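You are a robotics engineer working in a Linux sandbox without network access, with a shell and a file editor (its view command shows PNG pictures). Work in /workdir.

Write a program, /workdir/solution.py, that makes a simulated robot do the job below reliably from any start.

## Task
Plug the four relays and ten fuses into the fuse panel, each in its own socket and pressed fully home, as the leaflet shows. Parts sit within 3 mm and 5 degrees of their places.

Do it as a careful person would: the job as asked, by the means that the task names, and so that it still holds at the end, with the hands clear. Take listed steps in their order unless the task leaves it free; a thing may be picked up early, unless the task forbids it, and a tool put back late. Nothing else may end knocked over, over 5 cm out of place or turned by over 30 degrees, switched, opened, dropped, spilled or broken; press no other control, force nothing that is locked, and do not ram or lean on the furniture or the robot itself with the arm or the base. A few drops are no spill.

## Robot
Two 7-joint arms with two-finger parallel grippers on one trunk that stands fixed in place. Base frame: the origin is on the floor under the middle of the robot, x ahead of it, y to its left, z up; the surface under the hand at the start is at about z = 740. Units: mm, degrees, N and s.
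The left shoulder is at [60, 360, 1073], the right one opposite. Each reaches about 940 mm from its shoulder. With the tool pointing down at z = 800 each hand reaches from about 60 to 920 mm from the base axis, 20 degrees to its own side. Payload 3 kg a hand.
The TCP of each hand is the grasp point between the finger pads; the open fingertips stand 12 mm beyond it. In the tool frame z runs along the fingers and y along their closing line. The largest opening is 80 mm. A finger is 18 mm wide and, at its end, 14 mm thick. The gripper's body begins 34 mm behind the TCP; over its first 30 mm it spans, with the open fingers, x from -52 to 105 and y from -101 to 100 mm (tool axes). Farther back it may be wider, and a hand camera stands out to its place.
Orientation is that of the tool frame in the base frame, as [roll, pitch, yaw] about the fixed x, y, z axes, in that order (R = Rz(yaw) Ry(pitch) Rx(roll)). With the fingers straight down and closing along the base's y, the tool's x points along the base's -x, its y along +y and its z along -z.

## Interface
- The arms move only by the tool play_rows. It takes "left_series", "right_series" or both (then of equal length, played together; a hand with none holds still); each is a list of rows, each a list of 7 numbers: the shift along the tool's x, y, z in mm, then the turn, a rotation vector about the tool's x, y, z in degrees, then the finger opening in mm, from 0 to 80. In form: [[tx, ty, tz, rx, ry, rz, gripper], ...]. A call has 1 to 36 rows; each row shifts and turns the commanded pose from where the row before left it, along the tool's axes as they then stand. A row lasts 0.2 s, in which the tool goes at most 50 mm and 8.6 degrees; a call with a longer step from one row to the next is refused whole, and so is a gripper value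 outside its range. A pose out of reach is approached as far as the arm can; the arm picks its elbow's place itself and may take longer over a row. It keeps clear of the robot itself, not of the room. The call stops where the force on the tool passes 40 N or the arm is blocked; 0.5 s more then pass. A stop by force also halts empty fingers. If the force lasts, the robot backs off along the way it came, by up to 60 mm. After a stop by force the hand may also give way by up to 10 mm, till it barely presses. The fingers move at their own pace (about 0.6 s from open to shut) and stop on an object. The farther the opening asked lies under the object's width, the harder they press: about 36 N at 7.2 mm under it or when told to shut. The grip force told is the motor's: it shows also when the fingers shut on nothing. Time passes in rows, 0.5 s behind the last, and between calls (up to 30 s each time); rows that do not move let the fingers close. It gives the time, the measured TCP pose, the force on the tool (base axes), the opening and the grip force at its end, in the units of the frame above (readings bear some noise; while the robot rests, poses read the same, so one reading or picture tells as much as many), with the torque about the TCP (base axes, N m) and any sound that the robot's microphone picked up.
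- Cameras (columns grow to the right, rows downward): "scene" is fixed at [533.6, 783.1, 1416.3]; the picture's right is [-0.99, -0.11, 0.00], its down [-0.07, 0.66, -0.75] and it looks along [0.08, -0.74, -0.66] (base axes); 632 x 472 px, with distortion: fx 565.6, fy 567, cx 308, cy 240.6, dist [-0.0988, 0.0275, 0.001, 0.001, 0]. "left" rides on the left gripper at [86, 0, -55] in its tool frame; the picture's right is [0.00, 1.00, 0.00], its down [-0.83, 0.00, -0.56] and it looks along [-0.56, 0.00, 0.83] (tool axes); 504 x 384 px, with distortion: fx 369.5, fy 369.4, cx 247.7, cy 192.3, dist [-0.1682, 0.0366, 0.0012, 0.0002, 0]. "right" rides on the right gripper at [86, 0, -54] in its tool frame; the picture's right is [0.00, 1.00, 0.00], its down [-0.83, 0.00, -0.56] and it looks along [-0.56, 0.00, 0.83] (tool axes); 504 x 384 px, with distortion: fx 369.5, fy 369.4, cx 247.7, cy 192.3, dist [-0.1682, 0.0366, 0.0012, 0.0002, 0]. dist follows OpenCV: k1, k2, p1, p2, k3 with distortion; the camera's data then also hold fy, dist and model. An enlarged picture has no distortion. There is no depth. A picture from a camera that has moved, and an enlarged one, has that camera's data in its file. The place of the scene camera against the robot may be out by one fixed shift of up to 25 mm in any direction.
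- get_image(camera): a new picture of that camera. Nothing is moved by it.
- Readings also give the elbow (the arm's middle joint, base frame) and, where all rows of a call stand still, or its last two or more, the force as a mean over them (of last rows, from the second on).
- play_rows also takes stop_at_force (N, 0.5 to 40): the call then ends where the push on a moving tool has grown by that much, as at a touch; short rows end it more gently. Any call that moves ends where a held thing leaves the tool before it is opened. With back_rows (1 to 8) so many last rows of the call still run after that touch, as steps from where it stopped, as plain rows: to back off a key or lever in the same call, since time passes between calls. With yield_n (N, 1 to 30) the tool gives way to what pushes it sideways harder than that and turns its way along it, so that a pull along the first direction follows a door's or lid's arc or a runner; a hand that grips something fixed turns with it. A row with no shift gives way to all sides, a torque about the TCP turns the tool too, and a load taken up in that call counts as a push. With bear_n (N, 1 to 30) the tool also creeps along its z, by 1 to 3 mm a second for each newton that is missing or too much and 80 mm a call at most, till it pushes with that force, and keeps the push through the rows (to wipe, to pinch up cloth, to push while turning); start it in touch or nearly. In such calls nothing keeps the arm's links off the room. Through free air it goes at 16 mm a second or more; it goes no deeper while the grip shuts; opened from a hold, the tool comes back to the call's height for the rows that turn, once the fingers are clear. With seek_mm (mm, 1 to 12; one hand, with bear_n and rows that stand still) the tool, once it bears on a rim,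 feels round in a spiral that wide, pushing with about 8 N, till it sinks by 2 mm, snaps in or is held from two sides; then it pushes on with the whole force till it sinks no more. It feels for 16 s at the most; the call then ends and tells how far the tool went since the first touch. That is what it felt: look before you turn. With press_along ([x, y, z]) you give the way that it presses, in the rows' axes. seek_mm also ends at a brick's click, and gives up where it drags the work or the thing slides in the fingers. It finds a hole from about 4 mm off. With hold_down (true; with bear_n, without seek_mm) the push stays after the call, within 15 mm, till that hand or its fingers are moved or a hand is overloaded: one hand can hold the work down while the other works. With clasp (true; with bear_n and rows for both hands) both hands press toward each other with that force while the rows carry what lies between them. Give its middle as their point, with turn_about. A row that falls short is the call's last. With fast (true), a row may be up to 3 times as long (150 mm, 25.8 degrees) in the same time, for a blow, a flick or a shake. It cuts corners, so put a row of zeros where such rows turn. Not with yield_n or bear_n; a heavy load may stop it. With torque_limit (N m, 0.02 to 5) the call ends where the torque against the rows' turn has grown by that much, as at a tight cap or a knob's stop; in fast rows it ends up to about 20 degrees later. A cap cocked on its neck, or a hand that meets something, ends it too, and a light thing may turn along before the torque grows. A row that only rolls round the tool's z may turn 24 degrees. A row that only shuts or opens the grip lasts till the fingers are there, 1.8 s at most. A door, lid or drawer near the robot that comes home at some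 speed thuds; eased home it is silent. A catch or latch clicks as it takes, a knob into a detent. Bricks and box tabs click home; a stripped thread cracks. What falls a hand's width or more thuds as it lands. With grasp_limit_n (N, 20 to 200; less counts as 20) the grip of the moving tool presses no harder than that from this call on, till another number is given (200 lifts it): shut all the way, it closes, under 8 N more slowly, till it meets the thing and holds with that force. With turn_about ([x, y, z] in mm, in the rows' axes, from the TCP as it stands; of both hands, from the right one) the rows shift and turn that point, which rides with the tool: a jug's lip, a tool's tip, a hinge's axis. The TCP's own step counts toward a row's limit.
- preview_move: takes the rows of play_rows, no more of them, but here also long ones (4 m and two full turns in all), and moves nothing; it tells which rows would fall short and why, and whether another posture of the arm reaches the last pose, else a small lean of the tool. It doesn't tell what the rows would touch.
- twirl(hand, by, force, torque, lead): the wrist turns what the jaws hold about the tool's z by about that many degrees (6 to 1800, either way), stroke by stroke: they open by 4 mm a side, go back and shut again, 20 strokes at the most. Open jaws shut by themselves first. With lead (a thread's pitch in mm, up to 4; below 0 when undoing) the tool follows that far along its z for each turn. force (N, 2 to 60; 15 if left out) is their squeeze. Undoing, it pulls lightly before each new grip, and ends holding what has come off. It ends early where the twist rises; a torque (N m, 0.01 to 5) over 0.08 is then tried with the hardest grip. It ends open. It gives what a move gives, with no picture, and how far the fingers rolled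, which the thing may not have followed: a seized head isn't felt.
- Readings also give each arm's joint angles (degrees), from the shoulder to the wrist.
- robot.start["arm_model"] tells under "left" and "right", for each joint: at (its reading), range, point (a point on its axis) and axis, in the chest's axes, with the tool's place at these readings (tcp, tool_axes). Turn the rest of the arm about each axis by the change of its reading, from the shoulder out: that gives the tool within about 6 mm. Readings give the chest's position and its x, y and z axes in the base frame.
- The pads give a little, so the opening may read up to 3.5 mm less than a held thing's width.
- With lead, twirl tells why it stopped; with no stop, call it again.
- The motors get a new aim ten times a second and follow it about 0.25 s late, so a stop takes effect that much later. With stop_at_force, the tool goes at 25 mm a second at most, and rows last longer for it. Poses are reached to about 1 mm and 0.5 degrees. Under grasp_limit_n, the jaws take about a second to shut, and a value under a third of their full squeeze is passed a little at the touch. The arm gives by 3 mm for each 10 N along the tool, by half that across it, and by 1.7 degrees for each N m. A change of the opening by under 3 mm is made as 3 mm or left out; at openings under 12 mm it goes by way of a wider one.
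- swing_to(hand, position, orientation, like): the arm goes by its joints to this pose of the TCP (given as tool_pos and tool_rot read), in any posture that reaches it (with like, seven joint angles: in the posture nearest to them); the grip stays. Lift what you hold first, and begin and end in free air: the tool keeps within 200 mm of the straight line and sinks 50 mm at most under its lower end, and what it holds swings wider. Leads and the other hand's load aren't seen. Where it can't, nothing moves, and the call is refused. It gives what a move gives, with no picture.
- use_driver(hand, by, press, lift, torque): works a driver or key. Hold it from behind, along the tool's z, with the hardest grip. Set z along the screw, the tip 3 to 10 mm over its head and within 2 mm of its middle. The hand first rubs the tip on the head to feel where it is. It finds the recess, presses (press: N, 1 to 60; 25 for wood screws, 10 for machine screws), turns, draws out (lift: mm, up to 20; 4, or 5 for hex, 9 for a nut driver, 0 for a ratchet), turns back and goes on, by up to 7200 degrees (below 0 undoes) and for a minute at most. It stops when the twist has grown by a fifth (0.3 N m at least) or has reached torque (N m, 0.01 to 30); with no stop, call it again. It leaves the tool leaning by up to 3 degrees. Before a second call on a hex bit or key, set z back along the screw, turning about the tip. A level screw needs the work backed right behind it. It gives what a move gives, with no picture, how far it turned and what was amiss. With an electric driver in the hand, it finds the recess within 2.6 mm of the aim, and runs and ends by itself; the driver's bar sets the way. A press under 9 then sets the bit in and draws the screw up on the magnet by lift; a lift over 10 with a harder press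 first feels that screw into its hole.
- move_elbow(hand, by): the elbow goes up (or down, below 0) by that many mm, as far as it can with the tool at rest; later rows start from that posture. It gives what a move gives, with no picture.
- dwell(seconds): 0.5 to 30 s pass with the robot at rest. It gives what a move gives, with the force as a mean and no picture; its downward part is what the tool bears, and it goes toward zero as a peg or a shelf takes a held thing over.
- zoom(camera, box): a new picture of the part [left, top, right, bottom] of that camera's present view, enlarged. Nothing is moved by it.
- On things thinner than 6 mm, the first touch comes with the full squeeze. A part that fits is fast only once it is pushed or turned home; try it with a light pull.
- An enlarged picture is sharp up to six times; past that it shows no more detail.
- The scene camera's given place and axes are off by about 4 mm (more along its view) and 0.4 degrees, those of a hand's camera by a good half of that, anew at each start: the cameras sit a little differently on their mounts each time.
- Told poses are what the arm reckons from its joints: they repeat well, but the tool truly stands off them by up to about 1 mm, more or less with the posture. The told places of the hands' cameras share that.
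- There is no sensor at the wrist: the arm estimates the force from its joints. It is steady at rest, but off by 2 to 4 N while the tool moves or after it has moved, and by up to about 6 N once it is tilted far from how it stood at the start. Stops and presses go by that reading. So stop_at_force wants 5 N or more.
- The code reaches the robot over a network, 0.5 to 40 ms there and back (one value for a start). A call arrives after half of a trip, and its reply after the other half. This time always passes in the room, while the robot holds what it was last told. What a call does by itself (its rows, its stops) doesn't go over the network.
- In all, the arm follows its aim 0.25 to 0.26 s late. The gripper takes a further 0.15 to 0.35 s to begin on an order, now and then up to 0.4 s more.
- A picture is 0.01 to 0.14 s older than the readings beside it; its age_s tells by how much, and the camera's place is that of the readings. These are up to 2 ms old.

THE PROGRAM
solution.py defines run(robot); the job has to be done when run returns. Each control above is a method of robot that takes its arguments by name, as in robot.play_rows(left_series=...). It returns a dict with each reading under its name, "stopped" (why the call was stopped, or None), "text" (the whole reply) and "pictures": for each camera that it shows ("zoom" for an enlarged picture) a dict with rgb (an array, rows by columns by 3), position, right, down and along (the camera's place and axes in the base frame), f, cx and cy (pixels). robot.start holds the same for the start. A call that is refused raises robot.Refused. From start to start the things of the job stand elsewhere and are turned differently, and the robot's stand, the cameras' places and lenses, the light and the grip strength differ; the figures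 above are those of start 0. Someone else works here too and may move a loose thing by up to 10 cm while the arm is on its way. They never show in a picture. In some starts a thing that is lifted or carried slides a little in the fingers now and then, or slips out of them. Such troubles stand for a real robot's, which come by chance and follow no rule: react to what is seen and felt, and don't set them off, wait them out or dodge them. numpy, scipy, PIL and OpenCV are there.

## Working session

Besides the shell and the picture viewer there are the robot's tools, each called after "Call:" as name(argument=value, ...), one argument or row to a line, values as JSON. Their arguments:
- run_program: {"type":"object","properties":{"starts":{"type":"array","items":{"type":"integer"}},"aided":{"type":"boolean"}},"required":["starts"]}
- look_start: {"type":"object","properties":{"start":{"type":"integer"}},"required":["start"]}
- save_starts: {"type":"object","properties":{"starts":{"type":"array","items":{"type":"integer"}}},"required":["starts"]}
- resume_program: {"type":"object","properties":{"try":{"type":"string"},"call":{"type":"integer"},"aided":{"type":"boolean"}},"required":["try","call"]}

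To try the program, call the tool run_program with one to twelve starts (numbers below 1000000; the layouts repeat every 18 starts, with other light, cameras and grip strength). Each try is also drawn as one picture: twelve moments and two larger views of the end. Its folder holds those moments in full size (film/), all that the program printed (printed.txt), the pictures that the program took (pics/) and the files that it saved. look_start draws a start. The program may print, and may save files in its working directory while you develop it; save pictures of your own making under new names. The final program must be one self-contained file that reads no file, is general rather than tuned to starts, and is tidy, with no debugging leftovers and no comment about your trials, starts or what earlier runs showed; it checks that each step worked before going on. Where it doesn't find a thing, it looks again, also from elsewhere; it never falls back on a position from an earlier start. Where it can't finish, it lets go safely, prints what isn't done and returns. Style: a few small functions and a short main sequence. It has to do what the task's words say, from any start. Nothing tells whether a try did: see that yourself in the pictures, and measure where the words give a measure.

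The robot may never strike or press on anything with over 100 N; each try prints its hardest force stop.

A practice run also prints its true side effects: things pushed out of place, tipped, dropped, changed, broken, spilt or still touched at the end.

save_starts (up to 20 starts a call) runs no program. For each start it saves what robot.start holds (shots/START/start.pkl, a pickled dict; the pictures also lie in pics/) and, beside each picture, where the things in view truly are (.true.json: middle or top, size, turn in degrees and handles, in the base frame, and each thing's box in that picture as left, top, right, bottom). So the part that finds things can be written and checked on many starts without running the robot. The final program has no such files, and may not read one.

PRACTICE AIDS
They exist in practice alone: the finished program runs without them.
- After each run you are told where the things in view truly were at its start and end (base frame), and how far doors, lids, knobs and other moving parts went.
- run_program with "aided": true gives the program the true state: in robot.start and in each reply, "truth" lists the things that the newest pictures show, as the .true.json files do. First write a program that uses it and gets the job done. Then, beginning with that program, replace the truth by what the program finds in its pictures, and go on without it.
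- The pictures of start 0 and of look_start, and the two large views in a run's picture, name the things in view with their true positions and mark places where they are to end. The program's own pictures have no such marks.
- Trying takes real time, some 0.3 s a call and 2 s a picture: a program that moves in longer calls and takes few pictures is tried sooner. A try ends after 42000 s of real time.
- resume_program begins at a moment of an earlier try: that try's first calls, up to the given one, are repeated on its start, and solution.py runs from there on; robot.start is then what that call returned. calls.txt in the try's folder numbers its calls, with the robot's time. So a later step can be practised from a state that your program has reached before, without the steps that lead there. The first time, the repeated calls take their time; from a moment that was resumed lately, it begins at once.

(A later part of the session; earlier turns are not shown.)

View /workdir/runs/002_start1/pics/000_scene.png

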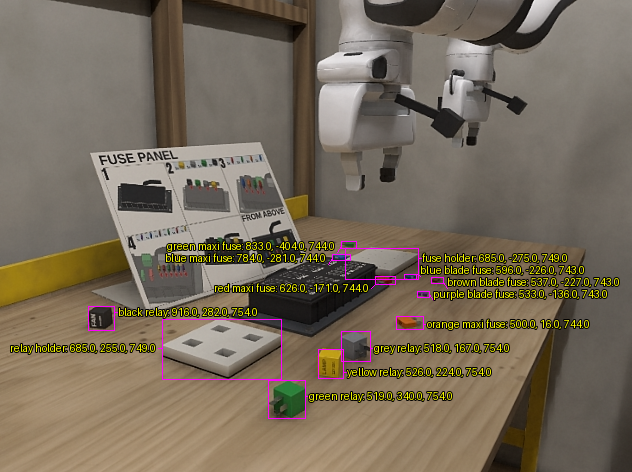

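```bash
cd /workdir; mkdir -p tmp; cat > tmp/mont.py <<'E'
import pickle, json, numpy as np, cv2
for cam in ['scene','left','right']:
    ims=[]
    for s in range(18):
        d=pickle.load(open(f'shots/{s}/start.pkl','rb'))
        im=d['pictures'][cam]['rgb'][:,:,::-1].copy()
        im=cv2.resize(im,(632,472))
        cv2.putText(im,str(s),(5,25),0,0.9,(0,0,255),2)
        ims.append(im)
    for k in range(2):
        cv2.imwrite(f'tmp/m_{cam}{k}.png',np.vstack([np.hstack(ims[k*9+i*3:k*9+i*3+3]) for i in range(3)]))
for s in range(18):
    d=pickle.load(open(f'shots/{s}/start.pkl','rb'))
    t=json.load(open(f'shots/{s}/pics/000_scene.true.json'))
    print('---',s,d['left_tool_pos'],d['right_tool_pos'],d['pictures']['scene']['position'],d['chest position'], d['pictures']['left']['f'],d['pictures']['right']['f'],d['pictures']['left']['rgb'].shape, d['pictures']['scene']['f'])
    for th in t['things']:
        print('   ',th['name'],th['centre'],th['yaw'],th['tilt'],th['foot_top_z'], {k:v for k,v in th.items() if k not in('name','centre','size','yaw','tilt','foot_top_z','box')} or '')
E
python3 tmp/mont.py
```

```text
--- 0 [622.4, 296.6, 1045.7] [633.3, -242.0, 998.1] [ 533.6  783.1 1416.3] [-0.1, -0.1, 1073.1] 369.5 369.5 (384, 504, 3) 565.6
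    black relay [799.0, 147.0, 754.0] 16.0 90 [740.0, 768.0] 
    green relay [582.0, 173.0, 754.0] -17.0 90 [740.0, 768.0] 
    grey relay [800.0, 264.0, 754.0] -69.0 90 [740.0, 768.0] 
    yellow relay [722.0, 368.0, 754.0] 51.0 90 [740.0, 768.0] 
    blue maxi fuse [608.0, 19.0, 750.0] -173.0 90 [746.0, 755.0] 
    orange maxi fuse [802.0, -407.0, 744.0] 120.0 90 [740.0, 749.0] 
    green maxi fuse [769.0, -99.0, 750.0] 3.0 90 [746.0, 755.0] 
    red maxi fuse [760.0, -202.0, 744.0] -86.0 90 [740.0, 749.0] 
    yellow blade fuse [812.0, -257.0, 743.0] -83.0 90 [740.0, 745.0] 
    red blade fuse [488.0, -173.0, 743.0] -33.0 90 [740.0, 745.0] 
    green blade fuse [590.0, -202.0, 743.0] 147.0 90 [740.0, 745.0] 
    brown blade fuse [823.0, -164.0, 743.0] -107.0 90 [740.0, 745.0] 
    blue blade fuse [473.0, -237.0, 743.0] -102.0 90 [740.0, 745.0] 
    purple blade fuse [598.0, -167.0, 743.0] -118.0 90 [740.0, 745.0] 
    fuse holder [685.0, -275.0, 749.0] -90.0 0 [740.0, 758.0] 
    relay holder [685.0, 255.0, 749.0] -90.0 0 [740.0, 758.0] 
--- 1 [493.7, 181.6, 993.9] [504.2, -251.2, 1021.5] [ 204.2  785.5 1054.5] [-0.0, -0.2, 1073.1] 369.5 369.5 (384, 504, 3) 543.1
    black relay [916.0, 282.0, 754.0] -68.0 90 [740.0, 768.0] 
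    green relay [519.0, 340.0, 754.0] 81.0 90 [740.0, 768.0] 
    grey relay [518.0, 167.0, 754.0] 163.0 90 [740.0, 768.0] 
    yellow relay [526.0, 224.0, 754.0] -73.0 90 [740.0, 768.0] 
    blue maxi fuse [784.0, -281.0, 744.0] -110.0 90 [740.0, 749.0] 
    orange maxi fuse [500.0, 16.0, 744.0] -128.0 90 [740.0, 749.0] 
    green maxi fuse [833.0, -404.0, 744.0] 12.0 90 [740.0, 749.0] 
    red maxi fuse [626.0, -171.0, 744.0] -113.0 90 [740.0, 749.0] 
    yellow blade fuse [670.0, -398.0, 743.0] 22.0 90 [740.0, 745.0] 
    red blade fuse [786.0, -224.0, 743.0] -137.0 90 [740.0, 745.0] 
    green blade fuse [765.0, -163.0, 743.0] 129.0 90 [740.0, 745.0] 
    brown blade fuse [537.0, -227.0, 743.0] 174.0 90 [740.0, 745.0] 
    blue blade fuse [596.0, -226.0, 743.0] -35.0 90 [740.0, 745.0] 
    purple blade fuse [533.0, -136.0, 743.0] -83.0 90 [740.0, 745.0] 
    relay holder [685.0, 255.0, 749.0] -90.0 0 [740.0, 758.0] 
    fuse holder [685.0, -275.0, 749.0] -90.0 0 [740.0, 758.0] 
--- 2 [482.6, 48.5, 1000.0] [456.3, -314.1, 1079.8] [ 202.8  -86.5 1823.5] [-0.2, 0.2, 1072.9] 369.5 369.5 (384, 504, 3) 580.7
    black relay [708.0, 122.0, 754.0] -118.0 90 [740.0, 768.0] 
    green relay [542.0, 109.0, 757.0] 90.0 79 [738.0, 776.0] 
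    grey relay [692.0, 60.0, 754.0] 133.0 90 [740.0, 768.0] 
    yellow relay [612.0, 117.0, 754.0] 93.0 90 [740.0, 768.0] 
    blue maxi fuse [396.0, -299.0, 744.0] 135.0 90 [740.0, 749.0] 
    orange maxi fuse [692.0, -302.0, 744.0] -69.0 90 [740.0, 749.0] 
    green maxi fuse [787.0, -266.0, 744.0] -54.0 90 [740.0, 749.0] 
    red maxi fuse [725.0, -241.0, 744.0] 21.0 90 [740.0, 749.0] 
    yellow blade fuse [467.0, -91.0, 743.0] 111.0 90 [740.0, 745.0] 
    red blade fuse [332.0, -358.0, 743.0] -107.0 90 [740.0, 745.0] 
    green blade fuse [625.0, -416.0, 743.0] 115.0 90 [740.0, 745.0] 
    brown blade fuse [442.0, -178.0, 743.0] -115.0 90 [740.0, 745.0] 
    blue blade fuse [729.0, -427.0, 743.0] -36.0 90 [740.0, 745.0] 
    purple blade fuse [556.0, -207.0, 743.0] 154.0 90 [740.0, 745.0] 
    relay holder [585.0, 205.0, 749.0] -90.0 0 [740.0, 758.0] 
    fuse holder [585.0, -325.0, 749.0] -90.0 0 [740.0, 758.0] 
--- 3 [598.1, 184.7, 1042.3] [585.2, -362.5, 1036.6] [ 342.9 -130.3 1728.3] [0.1, 0.1, 1073.0] 369.5 369.5 (384, 504, 3) 580.7
    black relay [771.0, -80.0, 759.0] 0.0 100 [740.0, 778.0] 
    green relay [548.0, 291.0, 754.0] -1.0 90 [740.0, 768.0] 
    grey relay [613.0, 157.0, 758.0] 66.0 91 [740.0, 775.0] 
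    yellow relay [843.0, 212.0, 754.0] -10.0 90 [740.0, 768.0] 
    blue maxi fuse [684.0, -141.0, 750.0] -101.0 90 [746.0, 755.0] 
    orange maxi fuse [712.0, -453.0, 744.0] -84.0 90 [740.0, 749.0] 
    green maxi fuse [881.0, -364.0, 744.0] -100.0 90 [740.0, 749.0] 
    red maxi fuse [510.0, -61.0, 744.0] 1.0 90 [740.0, 749.0] 
    yellow blade fuse [609.0, -76.0, 749.0] 163.0 90 [746.0, 751.0] 
    red blade fuse [799.0, -326.0, 743.0] -165.0 90 [740.0, 745.0] 
    green blade fuse [521.0, -135.0, 743.0] 85.0 90 [740.0, 745.0] 
    brown blade fuse [493.0, -180.0, 743.0] -84.0 90 [740.0, 745.0] 
    blue blade fuse [538.0, 5.0, 743.0] 176.0 90 [740.0, 745.0] 
    purple blade fuse [515.0, -283.0, 743.0] 110.0 90 [740.0, 745.0] 
    relay holder [685.0, 255.0, 749.0] -90.0 0 [740.0, 758.0] 
    fuse holder [685.0, -275.0, 749.0] -90.0 0 [740.0, 758.0] 
--- 4 [539.2, 264.7, 1055.9] [608.1, -226.2, 1057.6] [ 391.6  796.2 1148.1] [0.0, 0.1, 1072.9] 369.5 369.5 (384, 504, 3) 496.0
    black relay [630.0, 205.0, 758.0] 90.0 87 [739.0, 776.0] 
    green relay [779.0, 105.0, 757.0] 0.0 79 [738.0, 776.0] 
    grey relay [774.0, 265.0, 754.0] -11.0 90 [740.0, 768.0] 
    yellow relay [895.0, 253.0, 754.0] 150.0 90 [740.0, 768.0] 
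    blue maxi fuse [486.0, -215.0, 744.0] 49.0 90 [740.0, 749.0] 
    orange maxi fuse [520.0, -115.0, 744.0] 162.0 90 [740.0, 749.0] 
    green maxi fuse [765.0, -279.0, 744.0] -3.0 90 [740.0, 749.0] 
    red maxi fuse [822.0, -166.0, 744.0] -73.0 90 [740.0, 749.0] 
    yellow blade fuse [848.0, -324.0, 743.0] -124.0 90 [740.0, 745.0] 
    red blade fuse [510.0, -56.0, 743.0] 73.0 90 [740.0, 745.0] 
    green blade fuse [569.0, -57.0, 743.0] -129.0 90 [740.0, 745.0] 
    brown blade fuse [803.0, -112.0, 743.0] -68.0 90 [740.0, 745.0] 
    purple blade fuse [601.0, 97.0, 747.0] 180.0 100 [740.0, 754.0] 
    fuse holder [685.0, -225.0, 749.0] -90.0 0 [740.0, 758.0] 
    relay holder [685.0, 305.0, 749.0] -90.0 0 [740.0, 758.0] 
--- 5 [577.4, 187.1, 1046.3] [468.4, -239.3, 1065.4] [ 279.1  724.8 1401.9] [-0.1, -0.3, 1072.9] 369.5 369.5 (384, 504, 3) 545.5
    black relay [540.0, 339.0, 754.0] -101.0 90 [740.0, 768.0] 
    green relay [453.0, 151.0, 754.0] -96.0 90 [740.0, 768.0] 
    grey relay [819.0, 367.0, 754.0] -147.0 90 [740.0, 768.0] 
    yellow relay [542.0, 200.0, 754.0] 46.0 90 [740.0, 768.0] 
    blue maxi fuse [793.0, 66.0, 744.0] -3.0 90 [740.0, 749.0] 
    orange maxi fuse [676.0, -168.0, 744.0] 22.0 90 [740.0, 749.0] 
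    green maxi fuse [784.0, -88.0, 744.0] -2.0 90 [740.0, 749.0] 
    red maxi fuse [878.0, -393.0, 744.0] -41.0 90 [740.0, 749.0] 
    yellow blade fuse [745.0, -148.0, 748.0] -90.0 105 [740.0, 756.0] 
    red blade fuse [838.0, -286.0, 743.0] -19.0 90 [740.0, 745.0] 
    green blade fuse [849.0, -211.0, 743.0] -72.0 90 [740.0, 745.0] 
    brown blade fuse [526.0, -27.0, 743.0] 82.0 90 [740.0, 745.0] 
    blue blade fuse [670.0, -431.0, 743.0] -143.0 90 [740.0, 745.0] 
    purple blade fuse [596.0, -21.0, 746.0] -179.0 90 [740.0, 751.0] 
    relay holder [685.0, 255.0, 749.0] -90.0 0 [740.0, 758.0] 
    fuse holder [685.0, -275.0, 749.0] -90.0 0 [740.0, 758.0] 
--- 6 [573.8, 141.4, 1096.0] [525.8, -339.2, 1095.8] [ 258.7  679.2 1171.8] [-0.2, 0.1, 1072.9] 369.5 369.5 (384, 504, 3) 539.7
    black relay [484.0, 230.0, 754.0] 21.0 90 [740.0, 768.0] 
    green relay [537.0, -123.0, 755.0] -179.0 74 [737.0, 774.0] 
    grey relay [758.0, 242.0, 754.0] 128.0 90 [740.0, 768.0] 
    yellow relay [539.0, -51.0, 757.0] 180.0 83 [739.0, 775.0] 
    blue maxi fuse [812.0, -275.0, 744.0] 139.0 90 [740.0, 749.0] 
    orange maxi fuse [638.0, -426.0, 744.0] 52.0 90 [740.0, 749.0] 
    green maxi fuse [490.0, -177.0, 744.0] -167.0 90 [740.0, 749.0] 
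    red maxi fuse [485.0, -304.0, 744.0] 157.0 90 [740.0, 749.0] 
    yellow blade fuse [412.0, -353.0, 743.0] 90.0 90 [740.0, 745.0] 
    red blade fuse [759.0, -245.0, 743.0] -41.0 90 [740.0, 745.0] 
    green blade fuse [399.0, -113.0, 743.0] -102.0 90 [740.0, 745.0] 
    brown blade fuse [559.0, -329.0, 743.0] -73.0 90 [740.0, 745.0] 
    blue blade fuse [530.0, -228.0, 743.0] -107.0 90 [740.0, 745.0] 
    purple blade fuse [762.0, -342.0, 743.0] 63.0 90 [740.0, 745.0] 
    relay holder [635.0, 205.0, 749.0] -90.0 0 [740.0, 758.0] 
    fuse holder [635.0, -325.0, 749.0] -90.0 0 [740.0, 758.0] 
--- 7 [470.8, 227.2, 996.8] [623.3, -301.1, 1084.8] [  25.2 -569.4 1374.9] [-0.1, -0.0, 1072.8] 369.5 369.5 (384, 504, 3) 563.3
    black relay [498.0, 14.0, 759.0] -179.0 107 [740.0, 777.0] 
    green relay [441.0, 167.0, 754.0] 36.0 90 [740.0, 768.0] 
    grey relay [734.0, 122.0, 754.0] -144.0 90 [740.0, 768.0] 
    yellow relay [717.0, 304.0, 754.0] 78.0 90 [740.0, 768.0] 
    blue maxi fuse [740.0, -243.0, 744.0] 88.0 90 [740.0, 749.0] 
    orange maxi fuse [705.0, -185.0, 744.0] -17.0 90 [740.0, 749.0] 
    green maxi fuse [717.0, -330.0, 744.0] 153.0 90 [740.0, 749.0] 
    red maxi fuse [490.0, -320.0, 744.0] 16.0 90 [740.0, 749.0] 
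    yellow blade fuse [692.0, -86.0, 749.0] -125.0 90 [740.0, 759.0] 
    red blade fuse [472.0, -146.0, 743.0] 101.0 90 [740.0, 745.0] 
    green blade fuse [678.0, -54.0, 743.0] -155.0 90 [740.0, 745.0] 
    brown blade fuse [467.0, -209.0, 743.0] -9.0 90 [740.0, 745.0] 
    blue blade fuse [729.0, 67.0, 743.0] -170.0 90 [740.0, 745.0] 
    purple blade fuse [433.0, 42.0, 743.0] -136.0 90 [740.0, 745.0] 
    relay holder [585.0, 255.0, 749.0] -90.0 0 [740.0, 758.0] 
    fuse holder [570.0, -306.0, 749.0] -87.0 0 [740.0, 758.0] 
--- 8 [502.7, 279.8, 1071.6] [653.4, -138.8, 1074.6] [ 105.3  910.  1165.7] [0.1, -0.1, 1072.9] 369.5 369.5 (384, 504, 3) 580.7
    black relay [580.0, 471.0, 754.0] 147.0 90 [740.0, 768.0] 
    green relay [390.0, 239.0, 754.0] 24.0 90 [740.0, 768.0] 
    grey relay [719.0, 278.0, 754.0] 79.0 90 [740.0, 768.0] 
    yellow relay [690.0, 479.0, 754.0] -63.0 90 [740.0, 768.0] 
    blue maxi fuse [706.0, -67.0, 744.0] 175.0 90 [740.0, 749.0] 
    orange maxi fuse [743.0, -167.0, 744.0] -8.0 90 [740.0, 749.0] 
    green maxi fuse [648.0, -290.0, 744.0] -157.0 90 [740.0, 749.0] 
    red maxi fuse [452.0, -292.0, 744.0] 101.0 90 [740.0, 749.0] 
    yellow blade fuse [666.0, -147.0, 743.0] 166.0 90 [740.0, 745.0] 
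    red blade fuse [392.0, -83.0, 743.0] -104.0 90 [740.0, 745.0] 
    green blade fuse [459.0, -220.0, 743.0] -84.0 90 [740.0, 745.0] 
    brown blade fuse [459.0, -49.0, 743.0] 66.0 90 [740.0, 745.0] 
    purple blade fuse [417.0, 50.0, 743.0] -146.0 90 [740.0, 745.0] 
    fuse holder [585.0, -175.0, 749.0] -90.0 0 [740.0, 758.0] 
    relay holder [585.0, 355.0, 749.0] -90.0 0 [740.0, 758.0] 
    leaflet [860.0, 213.0, 873.0] -89.0 0 [740.0, 1005.0] 
--- 9 [565.6, 332.5, 1055.7] [498.1, -134.7, 1035.0] [  -5.7  700.1 1345.4] [0.1, -0.1, 1073.0] 369.5 369.5 (384, 504, 3) 580.7
    black relay [573.0, 477.0, 754.0] -5.0 90 [740.0, 768.0] 
    green relay [705.0, 230.0, 754.0] -37.0 90 [740.0, 768.0] 
    grey relay [428.0, 222.0, 754.0] 56.0 90 [740.0, 768.0] 
    yellow relay [701.0, 405.0, 754.0] 24.0 90 [740.0, 768.0] 
    blue maxi fuse [512.0, -322.0, 744.0] -14.0 90 [740.0, 749.0] 
    orange maxi fuse [697.0, -218.0, 744.0] 48.0 90 [740.0, 749.0] 
    green maxi fuse [417.0, -132.0, 744.0] 94.0 90 [740.0, 749.0] 
    red maxi fuse [671.0, 154.0, 749.0] 0.0 88 [740.0, 758.0] 
    yellow blade fuse [416.0, -43.0, 743.0] -13.0 90 [740.0, 745.0] 
    red blade fuse [571.0, -37.0, 749.0] -49.0 90 [746.0, 751.0] 
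    green blade fuse [452.0, 110.0, 743.0] 48.0 90 [740.0, 745.0] 
    brown blade fuse [409.0, 113.0, 743.0] 94.0 90 [740.0, 745.0] 
    blue blade fuse [544.0, -68.0, 743.0] -96.0 90 [740.0, 745.0] 
    purple blade fuse [635.0, -74.0, 743.0] 109.0 90 [740.0, 745.0] 
    fuse holder [585.0, -175.0, 749.0] -90.0 0 [740.0, 758.0] 
    relay holder [585.0, 355.0, 749.0] -90.0 0 [740.0, 758.0] 
--- 10 [516.2, 209.2, 1065.4] [610.8, -262.1, 1102.6] [ 276.1  722.2 1270.8] [-0.0, 0.0, 1072.9] 369.5 369.5 (384, 504, 3) 534.9
    black relay [602.0, 49.0, 760.0] 179.0 90 [746.0, 774.0] 
    green relay [819.0, 100.0, 754.0] 95.0 90 [740.0, 768.0] 
    grey relay [803.0, 167.0, 754.0] 18.0 90 [740.0, 768.0] 
    yellow relay [741.0, 363.0, 754.0] 45.0 90 [740.0, 768.0] 
    blue maxi fuse [841.0, -252.0, 744.0] -134.0 90 [740.0, 749.0] 
    orange maxi fuse [703.0, -475.0, 744.0] 176.0 90 [740.0, 749.0] 
    green maxi fuse [770.0, -46.0, 750.0] -3.0 90 [746.0, 755.0] 
    red maxi fuse [477.0, -201.0, 744.0] -69.0 90 [740.0, 749.0] 
    yellow blade fuse [490.0, -126.0, 743.0] -15.0 90 [740.0, 745.0] 
    red blade fuse [571.0, -343.0, 743.0] 42.0 90 [740.0, 745.0] 
    green blade fuse [510.0, -70.0, 743.0] 112.0 90 [740.0, 745.0] 
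    brown blade fuse [548.0, -142.0, 743.0] 103.0 90 [740.0, 745.0] 
    blue blade fuse [595.0, -39.0, 752.0] 76.0 158 [740.0, 765.0] 
    purple blade fuse [818.0, -392.0, 743.0] -119.0 90 [740.0, 745.0] 
    fuse holder [685.0, -275.0, 749.0] -90.0 0 [740.0, 758.0] 
    relay holder [685.0, 255.0, 749.0] -90.0 0 [740.0, 758.0] 
--- 11 [580.3, 192.1, 1058.5] [562.9, -193.5, 1029.8] [ 366.7 -108.2 1789.8] [0.0, -0.2, 1073.0] 369.5 369.5 (384, 504, 3) 535.2
    black relay [612.0, 105.0, 754.0] 8.0 90 [740.0, 768.0] 
    green relay [588.0, 8.0, 754.0] -42.0 90 [740.0, 768.0] 
    grey relay [867.0, 418.0, 754.0] -164.0 90 [740.0, 768.0] 
    yellow relay [827.0, 239.0, 754.0] 65.0 90 [740.0, 768.0] 
    blue maxi fuse [878.0, -214.0, 744.0] -152.0 90 [740.0, 749.0] 
    orange maxi fuse [780.0, -117.0, 744.0] -163.0 90 [740.0, 749.0] 
    green maxi fuse [823.0, 73.0, 749.0] 0.0 98 [740.0, 758.0] 
    red maxi fuse [543.0, -75.0, 744.0] -122.0 90 [740.0, 749.0] 
    yellow blade fuse [600.0, -247.0, 743.0] -57.0 90 [740.0, 745.0] 
    red blade fuse [770.0, -368.0, 743.0] 133.0 90 [740.0, 745.0] 
    green blade fuse [819.0, -29.0, 745.0] 4.0 106 [740.0, 751.0] 
    brown blade fuse [819.0, -337.0, 743.0] 82.0 90 [740.0, 745.0] 
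    blue blade fuse [862.0, -95.0, 743.0] -45.0 90 [740.0, 745.0] 
    purple blade fuse [813.0, -191.0, 743.0] 133.0 90 [740.0, 745.0] 
    fuse holder [735.0, -225.0, 749.0] -90.0 0 [740.0, 758.0] 
    relay holder [735.0, 305.0, 749.0] -90.0 0 [740.0, 758.0] 
--- 12 [473.7, 286.8, 998.6] [621.3, -157.5, 1001.5] [ 237.5  -12.6 1800.4] [0.0, -0.1, 1073.0] 369.5 369.5 (384, 504, 3) 580.7
    black relay [488.0, 289.0, 754.0] -84.0 90 [740.0, 768.0] 
    green relay [496.0, 34.0, 758.0] 180.0 99 [740.0, 777.0] 
    grey relay [695.0, 233.0, 754.0] -25.0 90 [740.0, 768.0] 
    yellow relay [493.0, 398.0, 754.0] -128.0 90 [740.0, 768.0] 
    blue maxi fuse [344.0, -94.0, 744.0] -70.0 90 [740.0, 749.0] 
    orange maxi fuse [707.0, -94.0, 744.0] -84.0 90 [740.0, 749.0] 
    green maxi fuse [468.0, -141.0, 744.0] -23.0 90 [740.0, 749.0] 
    red maxi fuse [735.0, -225.0, 744.0] 114.0 90 [740.0, 749.0] 
    yellow blade fuse [459.0, -227.0, 743.0] 118.0 90 [740.0, 745.0] 
    red blade fuse [688.0, -374.0, 743.0] 176.0 90 [740.0, 745.0] 
    green blade fuse [765.0, -292.0, 743.0] 17.0 90 [740.0, 745.0] 
    brown blade fuse [511.0, -74.0, 749.0] -179.0 90 [746.0, 751.0] 
    blue blade fuse [443.0, 28.0, 743.0] 137.0 90 [740.0, 745.0] 
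    purple blade fuse [694.0, 96.0, 743.0] 173.0 90 [740.0, 745.0] 
    fuse holder [585.0, -225.0, 749.0] -90.0 0 [740.0, 758.0] 
    relay holder [585.0, 305.0, 749.0] -90.0 0 [740.0, 758.0] 
--- 13 [511.7, 160.8, 1036.3] [518.6, -296.0, 1056.5] [ 126.6  605.2 1071.6] [-0.1, -0.1, 1073.1] 369.5 369.5 (384, 504, 3) 551.3
    black relay [558.0, 131.0, 754.0] 115.0 90 [740.0, 768.0] 
    green relay [920.0, 212.0, 754.0] 93.0 90 [740.0, 768.0] 
    grey relay [528.0, 22.0, 754.0] -107.0 90 [740.0, 768.0] 
    yellow relay [846.0, 143.0, 754.0] 139.0 90 [740.0, 768.0] 
    blue maxi fuse [612.0, -214.0, 744.0] -37.0 90 [740.0, 749.0] 
    orange maxi fuse [789.0, -460.0, 744.0] -14.0 90 [740.0, 749.0] 
    green maxi fuse [617.0, -418.0, 744.0] 23.0 90 [740.0, 749.0] 
    red maxi fuse [839.0, -277.0, 744.0] -90.0 90 [740.0, 749.0] 
    yellow blade fuse [607.0, -58.0, 743.0] 179.0 90 [740.0, 745.0] 
    red blade fuse [611.0, -131.0, 743.0] 14.0 90 [740.0, 745.0] 
    brown blade fuse [583.0, -4.0, 743.0] 117.0 90 [740.0, 745.0] 
    blue blade fuse [850.0, -363.0, 743.0] -154.0 90 [740.0, 745.0] 
    purple blade fuse [529.0, -245.0, 743.0] -12.0 90 [740.0, 745.0] 
    relay holder [735.0, 205.0, 749.0] -90.0 0 [740.0, 758.0] 
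    fuse holder [735.0, -325.0, 749.0] -90.0 0 [740.0, 758.0] 
--- 14 [529.0, 393.9, 1026.7] [653.5, -188.9, 1005.8] [ -77.4  718.  1306.1] [0.2, 0.1, 1073.0] 369.5 369.5 (384, 504, 3) 580.7
    black relay [442.0, 333.0, 754.0] -118.0 90 [740.0, 768.0] 
    green relay [538.0, 454.0, 754.0] -101.0 90 [740.0, 768.0] 
    grey relay [790.0, 329.0, 754.0] 101.0 90 [740.0, 768.0] 
    yellow relay [755.0, 568.0, 754.0] 104.0 90 [740.0, 768.0] 
    blue maxi fuse [779.0, 83.0, 748.0] 0.0 86 [739.0, 756.0] 
    orange maxi fuse [767.0, 44.0, 750.0] 0.0 91 [740.0, 760.0] 
    green maxi fuse [757.0, -5.0, 746.0] -76.0 94 [740.0, 752.0] 
    red maxi fuse [809.0, 242.0, 744.0] 171.0 90 [740.0, 749.0] 
    yellow blade fuse [682.0, -292.0, 743.0] -53.0 90 [740.0, 745.0] 
    red blade fuse [516.0, -75.0, 743.0] -50.0 90 [740.0, 745.0] 
    green blade fuse [829.0, -30.0, 743.0] -54.0 90 [740.0, 745.0] 
    brown blade fuse [732.0, -244.0, 743.0] 95.0 90 [740.0, 745.0] 
    blue blade fuse [560.0, -165.0, 743.0] -92.0 90 [740.0, 745.0] 
    purple blade fuse [667.0, 16.0, 749.0] -92.0 90 [746.0, 751.0] 
    fuse holder [685.0, -125.0, 749.0] -90.0 0 [740.0, 758.0] 
    relay holder [685.0, 405.0, 749.0] -90.0 0 [740.0, 758.0] 
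--- 15 [514.1, 266.3, 1074.2] [537.4, -155.4, 1007.9] [ 328.9   68.9 1790.2] [-0.0, -0.1, 1073.1] 369.5 369.5 (384, 504, 3) 539.1
    black relay [531.0, 356.0, 754.0] -16.0 90 [740.0, 768.0] 
    green relay [544.0, 122.0, 754.0] 120.0 90 [740.0, 768.0] 
    grey relay [583.0, 196.0, 754.0] -75.0 90 [740.0, 768.0] 
    yellow relay [843.0, 323.0, 754.0] -105.0 90 [740.0, 768.0] 
    blue maxi fuse [530.0, -191.0, 744.0] 1.0 90 [740.0, 749.0] 
    orange maxi fuse [528.0, 27.0, 744.0] 75.0 90 [740.0, 749.0] 
    green maxi fuse [564.0, -297.0, 744.0] -12.0 90 [740.0, 749.0] 
    red maxi fuse [860.0, -264.0, 744.0] 44.0 90 [740.0, 749.0] 
    yellow blade fuse [797.0, -231.0, 743.0] 79.0 90 [740.0, 745.0] 
    red blade fuse [610.0, 86.0, 749.0] 178.0 90 [746.0, 752.0] 
    green blade fuse [794.0, -99.0, 743.0] -96.0 90 [740.0, 745.0] 
    brown blade fuse [638.0, -389.0, 743.0] 169.0 90 [740.0, 745.0] 
    blue blade fuse [494.0, -31.0, 743.0] 151.0 90 [740.0, 745.0] 
    purple blade fuse [560.0, -77.0, 743.0] 76.0 90 [740.0, 745.0] 
    fuse holder [685.0, -275.0, 749.0] -90.0 0 [740.0, 758.0] 
    relay holder [685.0, 255.0, 749.0] -90.0 0 [740.0, 758.0] 
--- 16 [613.6, 256.3, 1043.7] [484.6, -284.1, 1064.4] [  21.  -615.  1357.2] [-0.0, 0.0, 1073.1] 369.5 369.5 (384, 504, 3) 534.2
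    black relay [448.0, 57.0, 754.0] 150.0 90 [740.0, 768.0] 
    green relay [466.0, 122.0, 754.0] 154.0 90 [740.0, 768.0] 
    grey relay [710.0, 84.0, 754.0] -10.0 90 [740.0, 768.0] 
    yellow relay [601.0, 389.0, 754.0] 41.0 90 [740.0, 768.0] 
    blue maxi fuse [376.0, -170.0, 744.0] 38.0 90 [740.0, 749.0] 
    orange maxi fuse [694.0, -194.0, 744.0] -94.0 90 [740.0, 749.0] 
    green maxi fuse [729.0, -125.0, 744.0] 178.0 90 [740.0, 749.0] 
    red maxi fuse [529.0, -135.0, 750.0] -76.0 90 [746.0, 755.0] 
    yellow blade fuse [651.0, -141.0, 749.0] -80.0 90 [746.0, 751.0] 
    red blade fuse [805.0, -281.0, 743.0] -11.0 90 [740.0, 745.0] 
    green blade fuse [557.0, -423.0, 743.0] -85.0 90 [740.0, 745.0] 
    brown blade fuse [399.0, -111.0, 743.0] 138.0 90 [740.0, 745.0] 
    blue blade fuse [724.0, -358.0, 743.0] 163.0 90 [740.0, 745.0] 
    purple blade fuse [617.0, -180.0, 743.0] 134.0 90 [740.0, 745.0] 
    relay holder [585.0, 255.0, 749.0] -90.0 0 [740.0, 758.0] 
    fuse holder [585.0, -275.0, 749.0] -90.0 0 [740.0, 758.0] 
--- 17 [559.0, 179.5, 1052.1] [618.8, -245.1, 1076.1] [ 356.2  675.8 1400.1] [0.0, -0.2, 1072.9] 369.5 369.5 (384, 504, 3) 519.4
    black relay [836.0, 336.0, 754.0] -68.0 90 [740.0, 768.0] 
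    green relay [589.0, 319.0, 754.0] 46.0 90 [740.0, 768.0] 
    grey relay [476.0, 266.0, 754.0] 105.0 90 [740.0, 768.0] 
    yellow relay [553.0, 116.0, 754.0] -91.0 90 [740.0, 768.0] 
    blue maxi fuse [547.0, 6.0, 744.0] 120.0 90 [740.0, 749.0] 
    orange maxi fuse [846.0, -118.0, 744.0] 56.0 90 [740.0, 749.0] 
    green maxi fuse [780.0, -255.0, 744.0] -2.0 90 [740.0, 749.0] 
    red maxi fuse [820.0, -49.0, 744.0] -79.0 90 [740.0, 749.0] 
    yellow blade fuse [574.0, -165.0, 743.0] 123.0 90 [740.0, 745.0] 
    red blade fuse [775.0, -141.0, 743.0] -168.0 90 [740.0, 745.0] 
    green blade fuse [791.0, -95.0, 743.0] -71.0 90 [740.0, 745.0] 
    brown blade fuse [817.0, 246.0, 743.0] 139.0 90 [740.0, 745.0] 
    blue blade fuse [725.0, -326.0, 743.0] 43.0 90 [740.0, 745.0] 
    purple blade fuse [653.0, 13.0, 749.0] -103.0 90 [746.0, 751.0] 
    fuse holder [685.0, -125.0, 749.0] -90.0 0 [740.0, 758.0] 
    relay holder [685.0, 405.0, 749.0] -90.0 0 [740.0, 758.0] 
```

View /workdir/tmp/m_scene0.png

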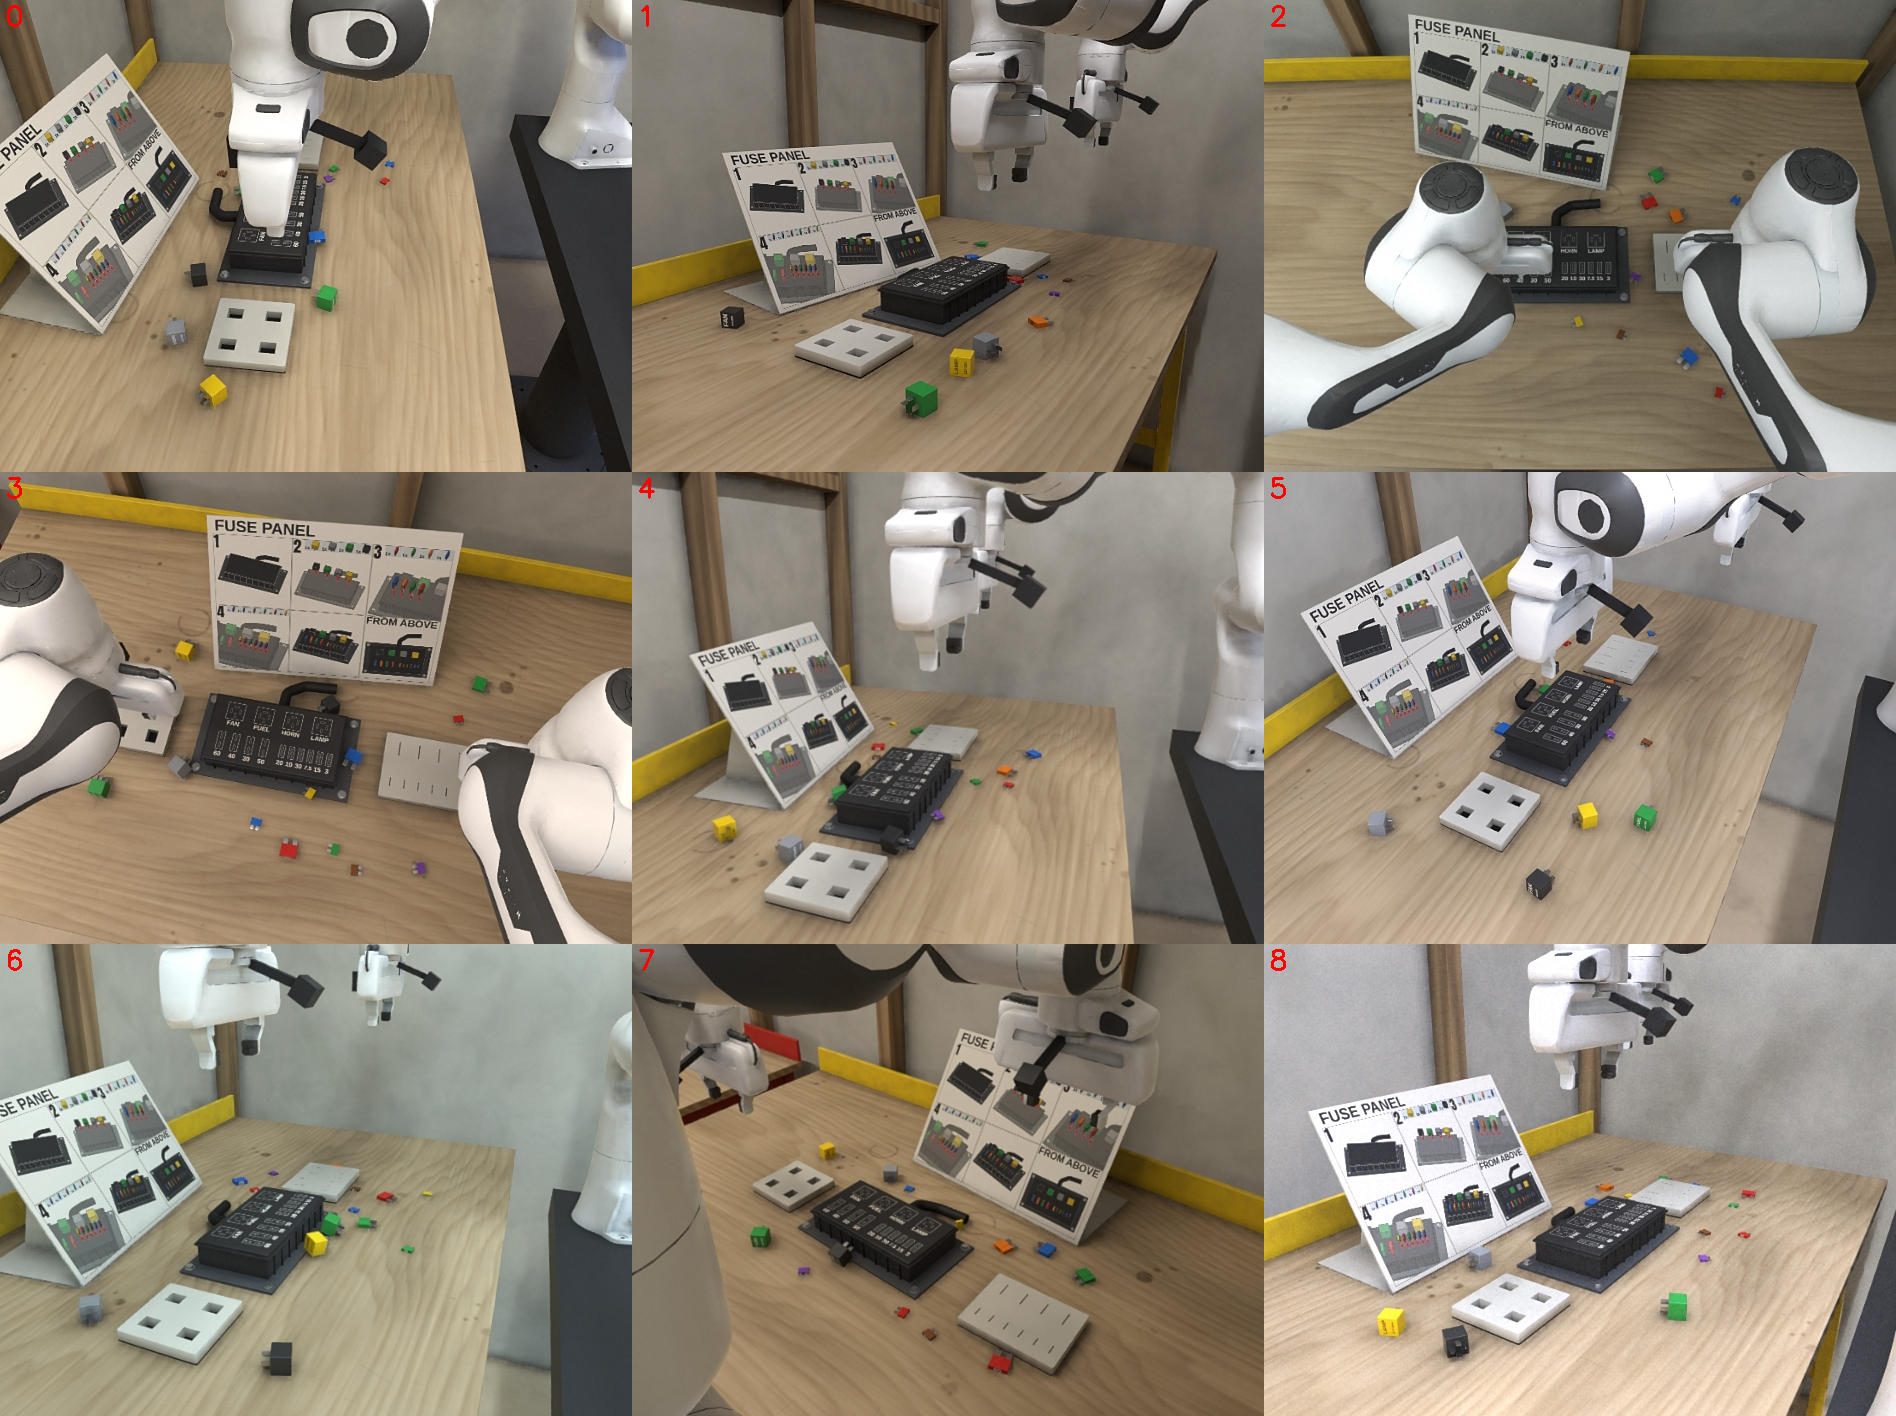

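View /workdir/tmp/m_scene1.png

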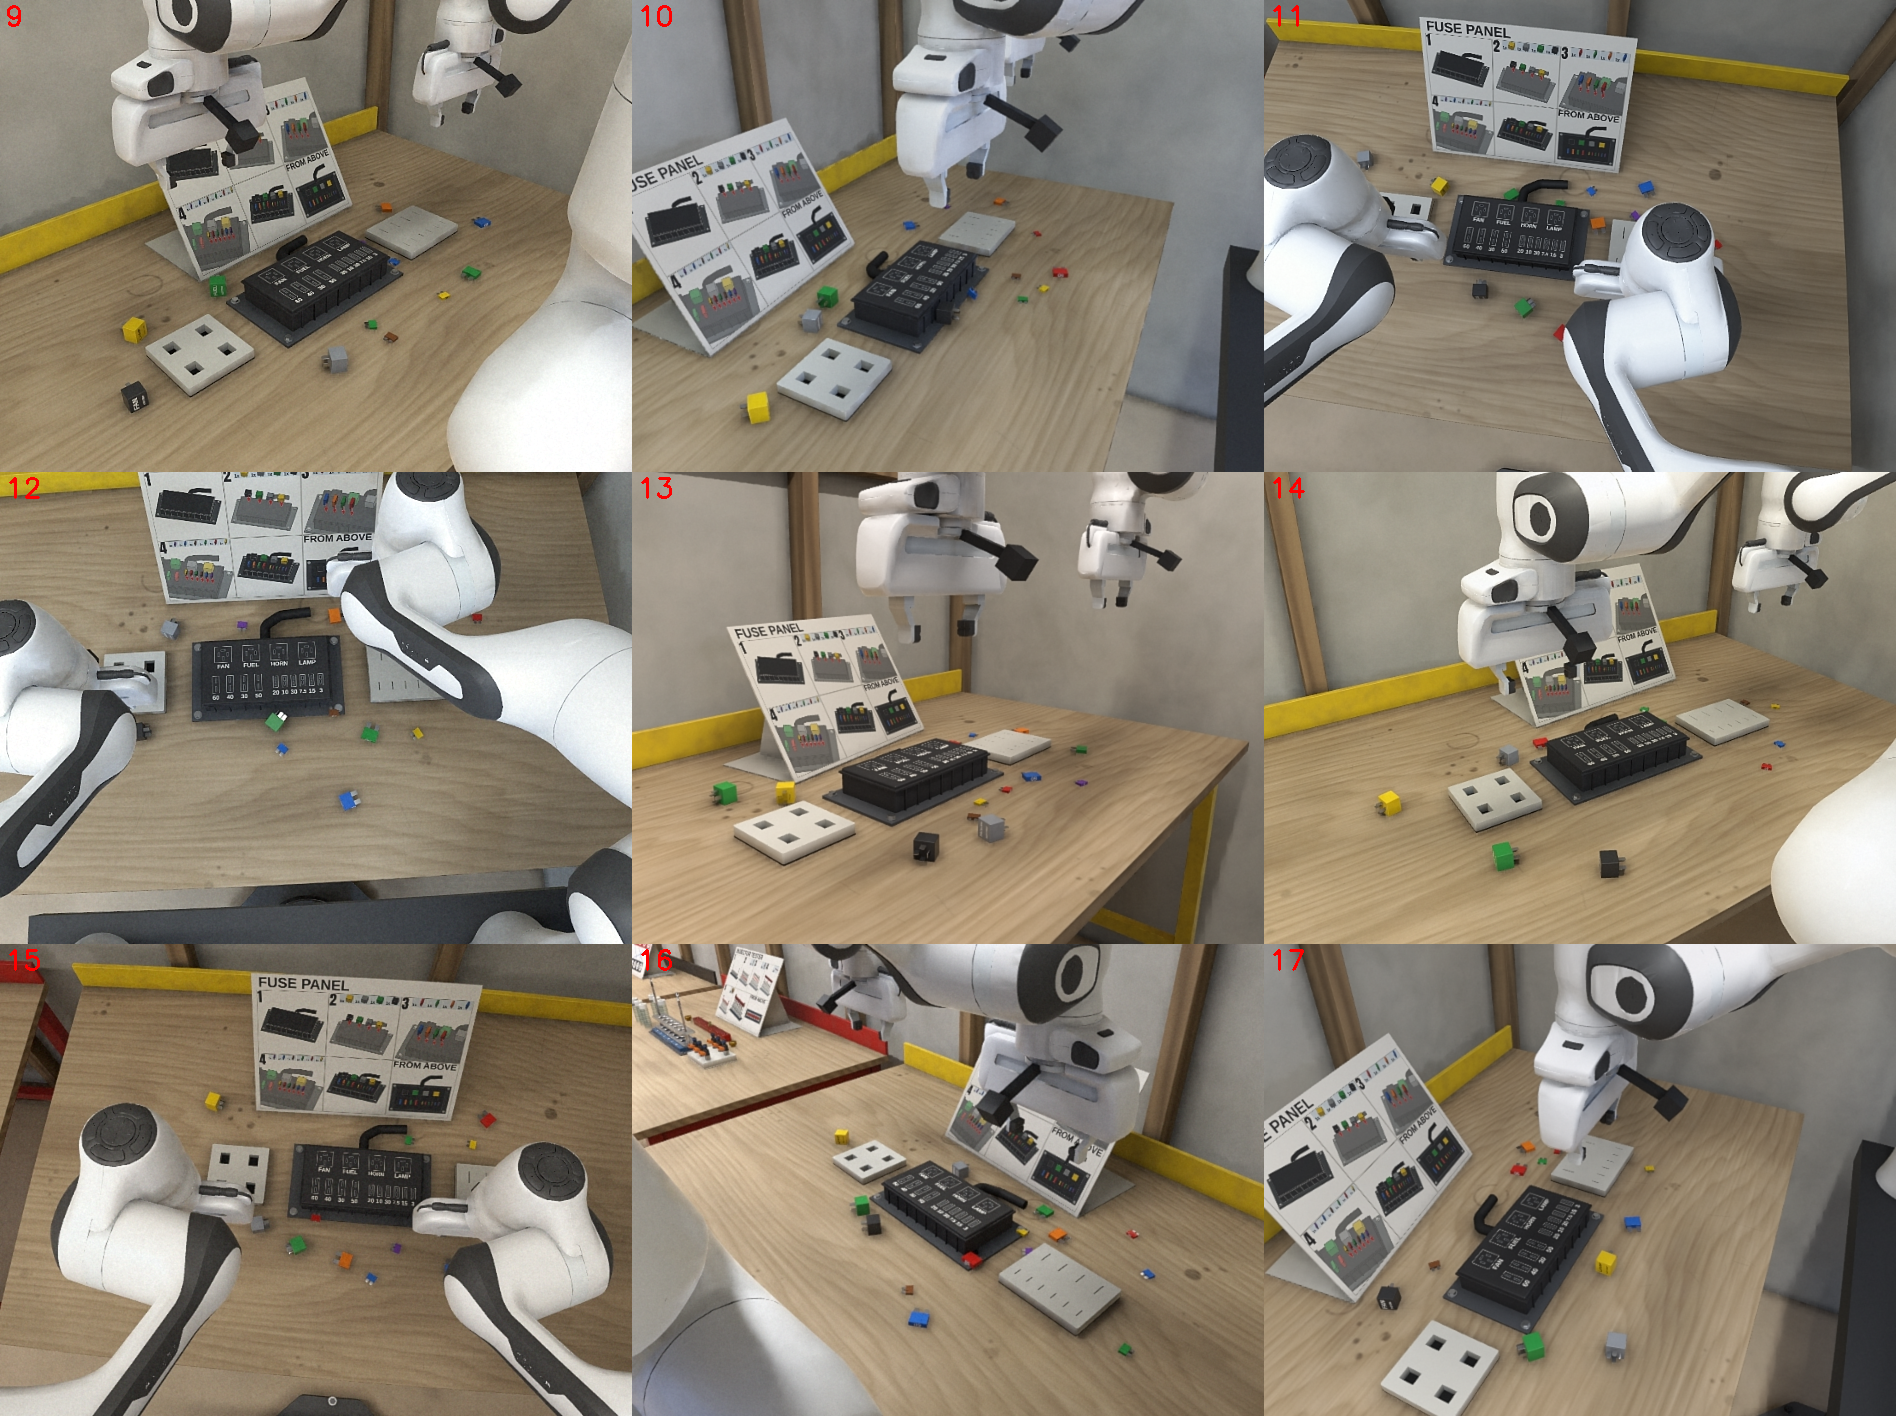

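```bash
cd /workdir; cat > lib0.py <<'E'
import numpy as np, cv2, pickle, time
from scipy.spatial.transform import Rotation as Rot

def pose_of(r, hand):
    T=np.eye(4); T[:3,:3]=Rot.from_euler('xyz', r[hand+'_tool_rot'], degrees=True).as_matrix(); T[:3,3]=r[hand+'_tool_pos']; return T
def mk(p,R):
    T=np.eye(4); T[:3,:3]=R; T[:3,3]=p; return T
def Rz(a): return Rot.from_euler('z',a,degrees=True).as_matrix()
def Ry(a): return Rot.from_euler('y',a,degrees=True).as_matrix()
def Rx(a): return Rot.from_euler('x',a,degrees=True).as_matrix()
DOWN=np.diag([-1.,1,-1])
def rows_between(A,B,grip,step=45,turn=8):
    d=np.linalg.norm(B[:3,3]-A[:3,3]); rv=Rot.from_matrix(A[:3,:3].T@B[:3,:3]).as_rotvec(degrees=True)
    n=max(1,int(np.ceil(max(d/step,np.linalg.norm(rv)/turn))))
    rows=[]; R=A[:3,:3]
    for i in range(n):
        rows.append([*map(float,R.T@(B[:3,3]-A[:3,3])/n),*map(float,rv/n),float(grip)])
        R=R@Rot.from_rotvec(rv/n,degrees=True).as_matrix()
    return rows
class X:
    def __init__(s,robot): s.r=robot; s.last=robot.start; s.n=0
    def go(s,hand,T,grip=80,**kw):
        rows=rows_between(pose_of(s.last,hand),T,grip)
        while rows:
            s.last=s.r.play_rows(**{hand+'_series':rows[:36]},**kw); rows=rows[36:]
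        P=pose_of(s.last,hand)
        print('go',hand,np.round(T[:3,3],1),'err',np.round(P[:3,3]-T[:3,3],2),np.round(Rot.from_matrix(P[:3,:3]@T[:3,:3].T).as_rotvec(degrees=True),2),s.last['stopped'],'t',s.last['time'],s.last[hand+'_contact_force'],s.last[hand+'_joint angles'],list(s.last.get('pictures',{})))
        return s.last
    def save(s,r,name):
        pickle.dump(dict(r),open(name+'.pkl','wb'))
        for c,p in r['pictures'].items():
            cv2.imwrite(f'{name}_{c}.png',p['rgb'][:,:,::-1])
    def look(s,hand,target,dist,yaw=0,tilt=0,grip=80):
        # camera axis: tilt from straight down toward yaw direction
        R=Rz(yaw)@Ry(34-tilt)@DOWN
        ax=R@np.array([-0.5613,0,0.8276])
        p=np.array(target)-ax*dist-R@np.array([86,0,-55.])
        return s.go(hand,mk(p,R),grip)
E
cat lib0.py > solution.py; cat >> solution.py <<'E'
def run(robot):
    x=X(robot)
    r=x.go('left',mk([560,400,1050],DOWN))
    print(r['text']); print([k for k in r])
    r=x.look('right',[685,-10,780],330,tilt=0)
    r=robot.get_image(camera='right'); x.save(r,'a'); print(r['text']); print([k for k in r])
    t=time.time()
    r=robot.zoom(camera='right',box=[60,60,440,320]); x.save(r,'a1'); print(r['text'],time.time()-t)
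    print({k:(v if k!='rgb' else v.shape) for k,v in r['pictures']['zoom'].items()})
    for i,b in enumerate([[80,100,260,280],[240,100,420,280],[200,150,284,214]]):
        t=time.time()
        r=robot.zoom(camera='right',box=b); x.save(r,f'a2{i}'); print(time.time()-t, r['text'])
        print({k:(v if k!='rgb' else v.shape) for k,v in r['pictures']['zoom'].items()})
    r=x.look('right',[940,10,870],420,tilt=60)
    r=robot.get_image(camera='right'); x.save(r,'b')
    for i in range(3):
        for j in range(2):
            r=robot.zoom(camera='right',box=[70+i*115,70+j*115,70+i*115+150,70+j*115+140]); x.save(r,f'b{i}{j}')
E
```

```text
(no output)
```

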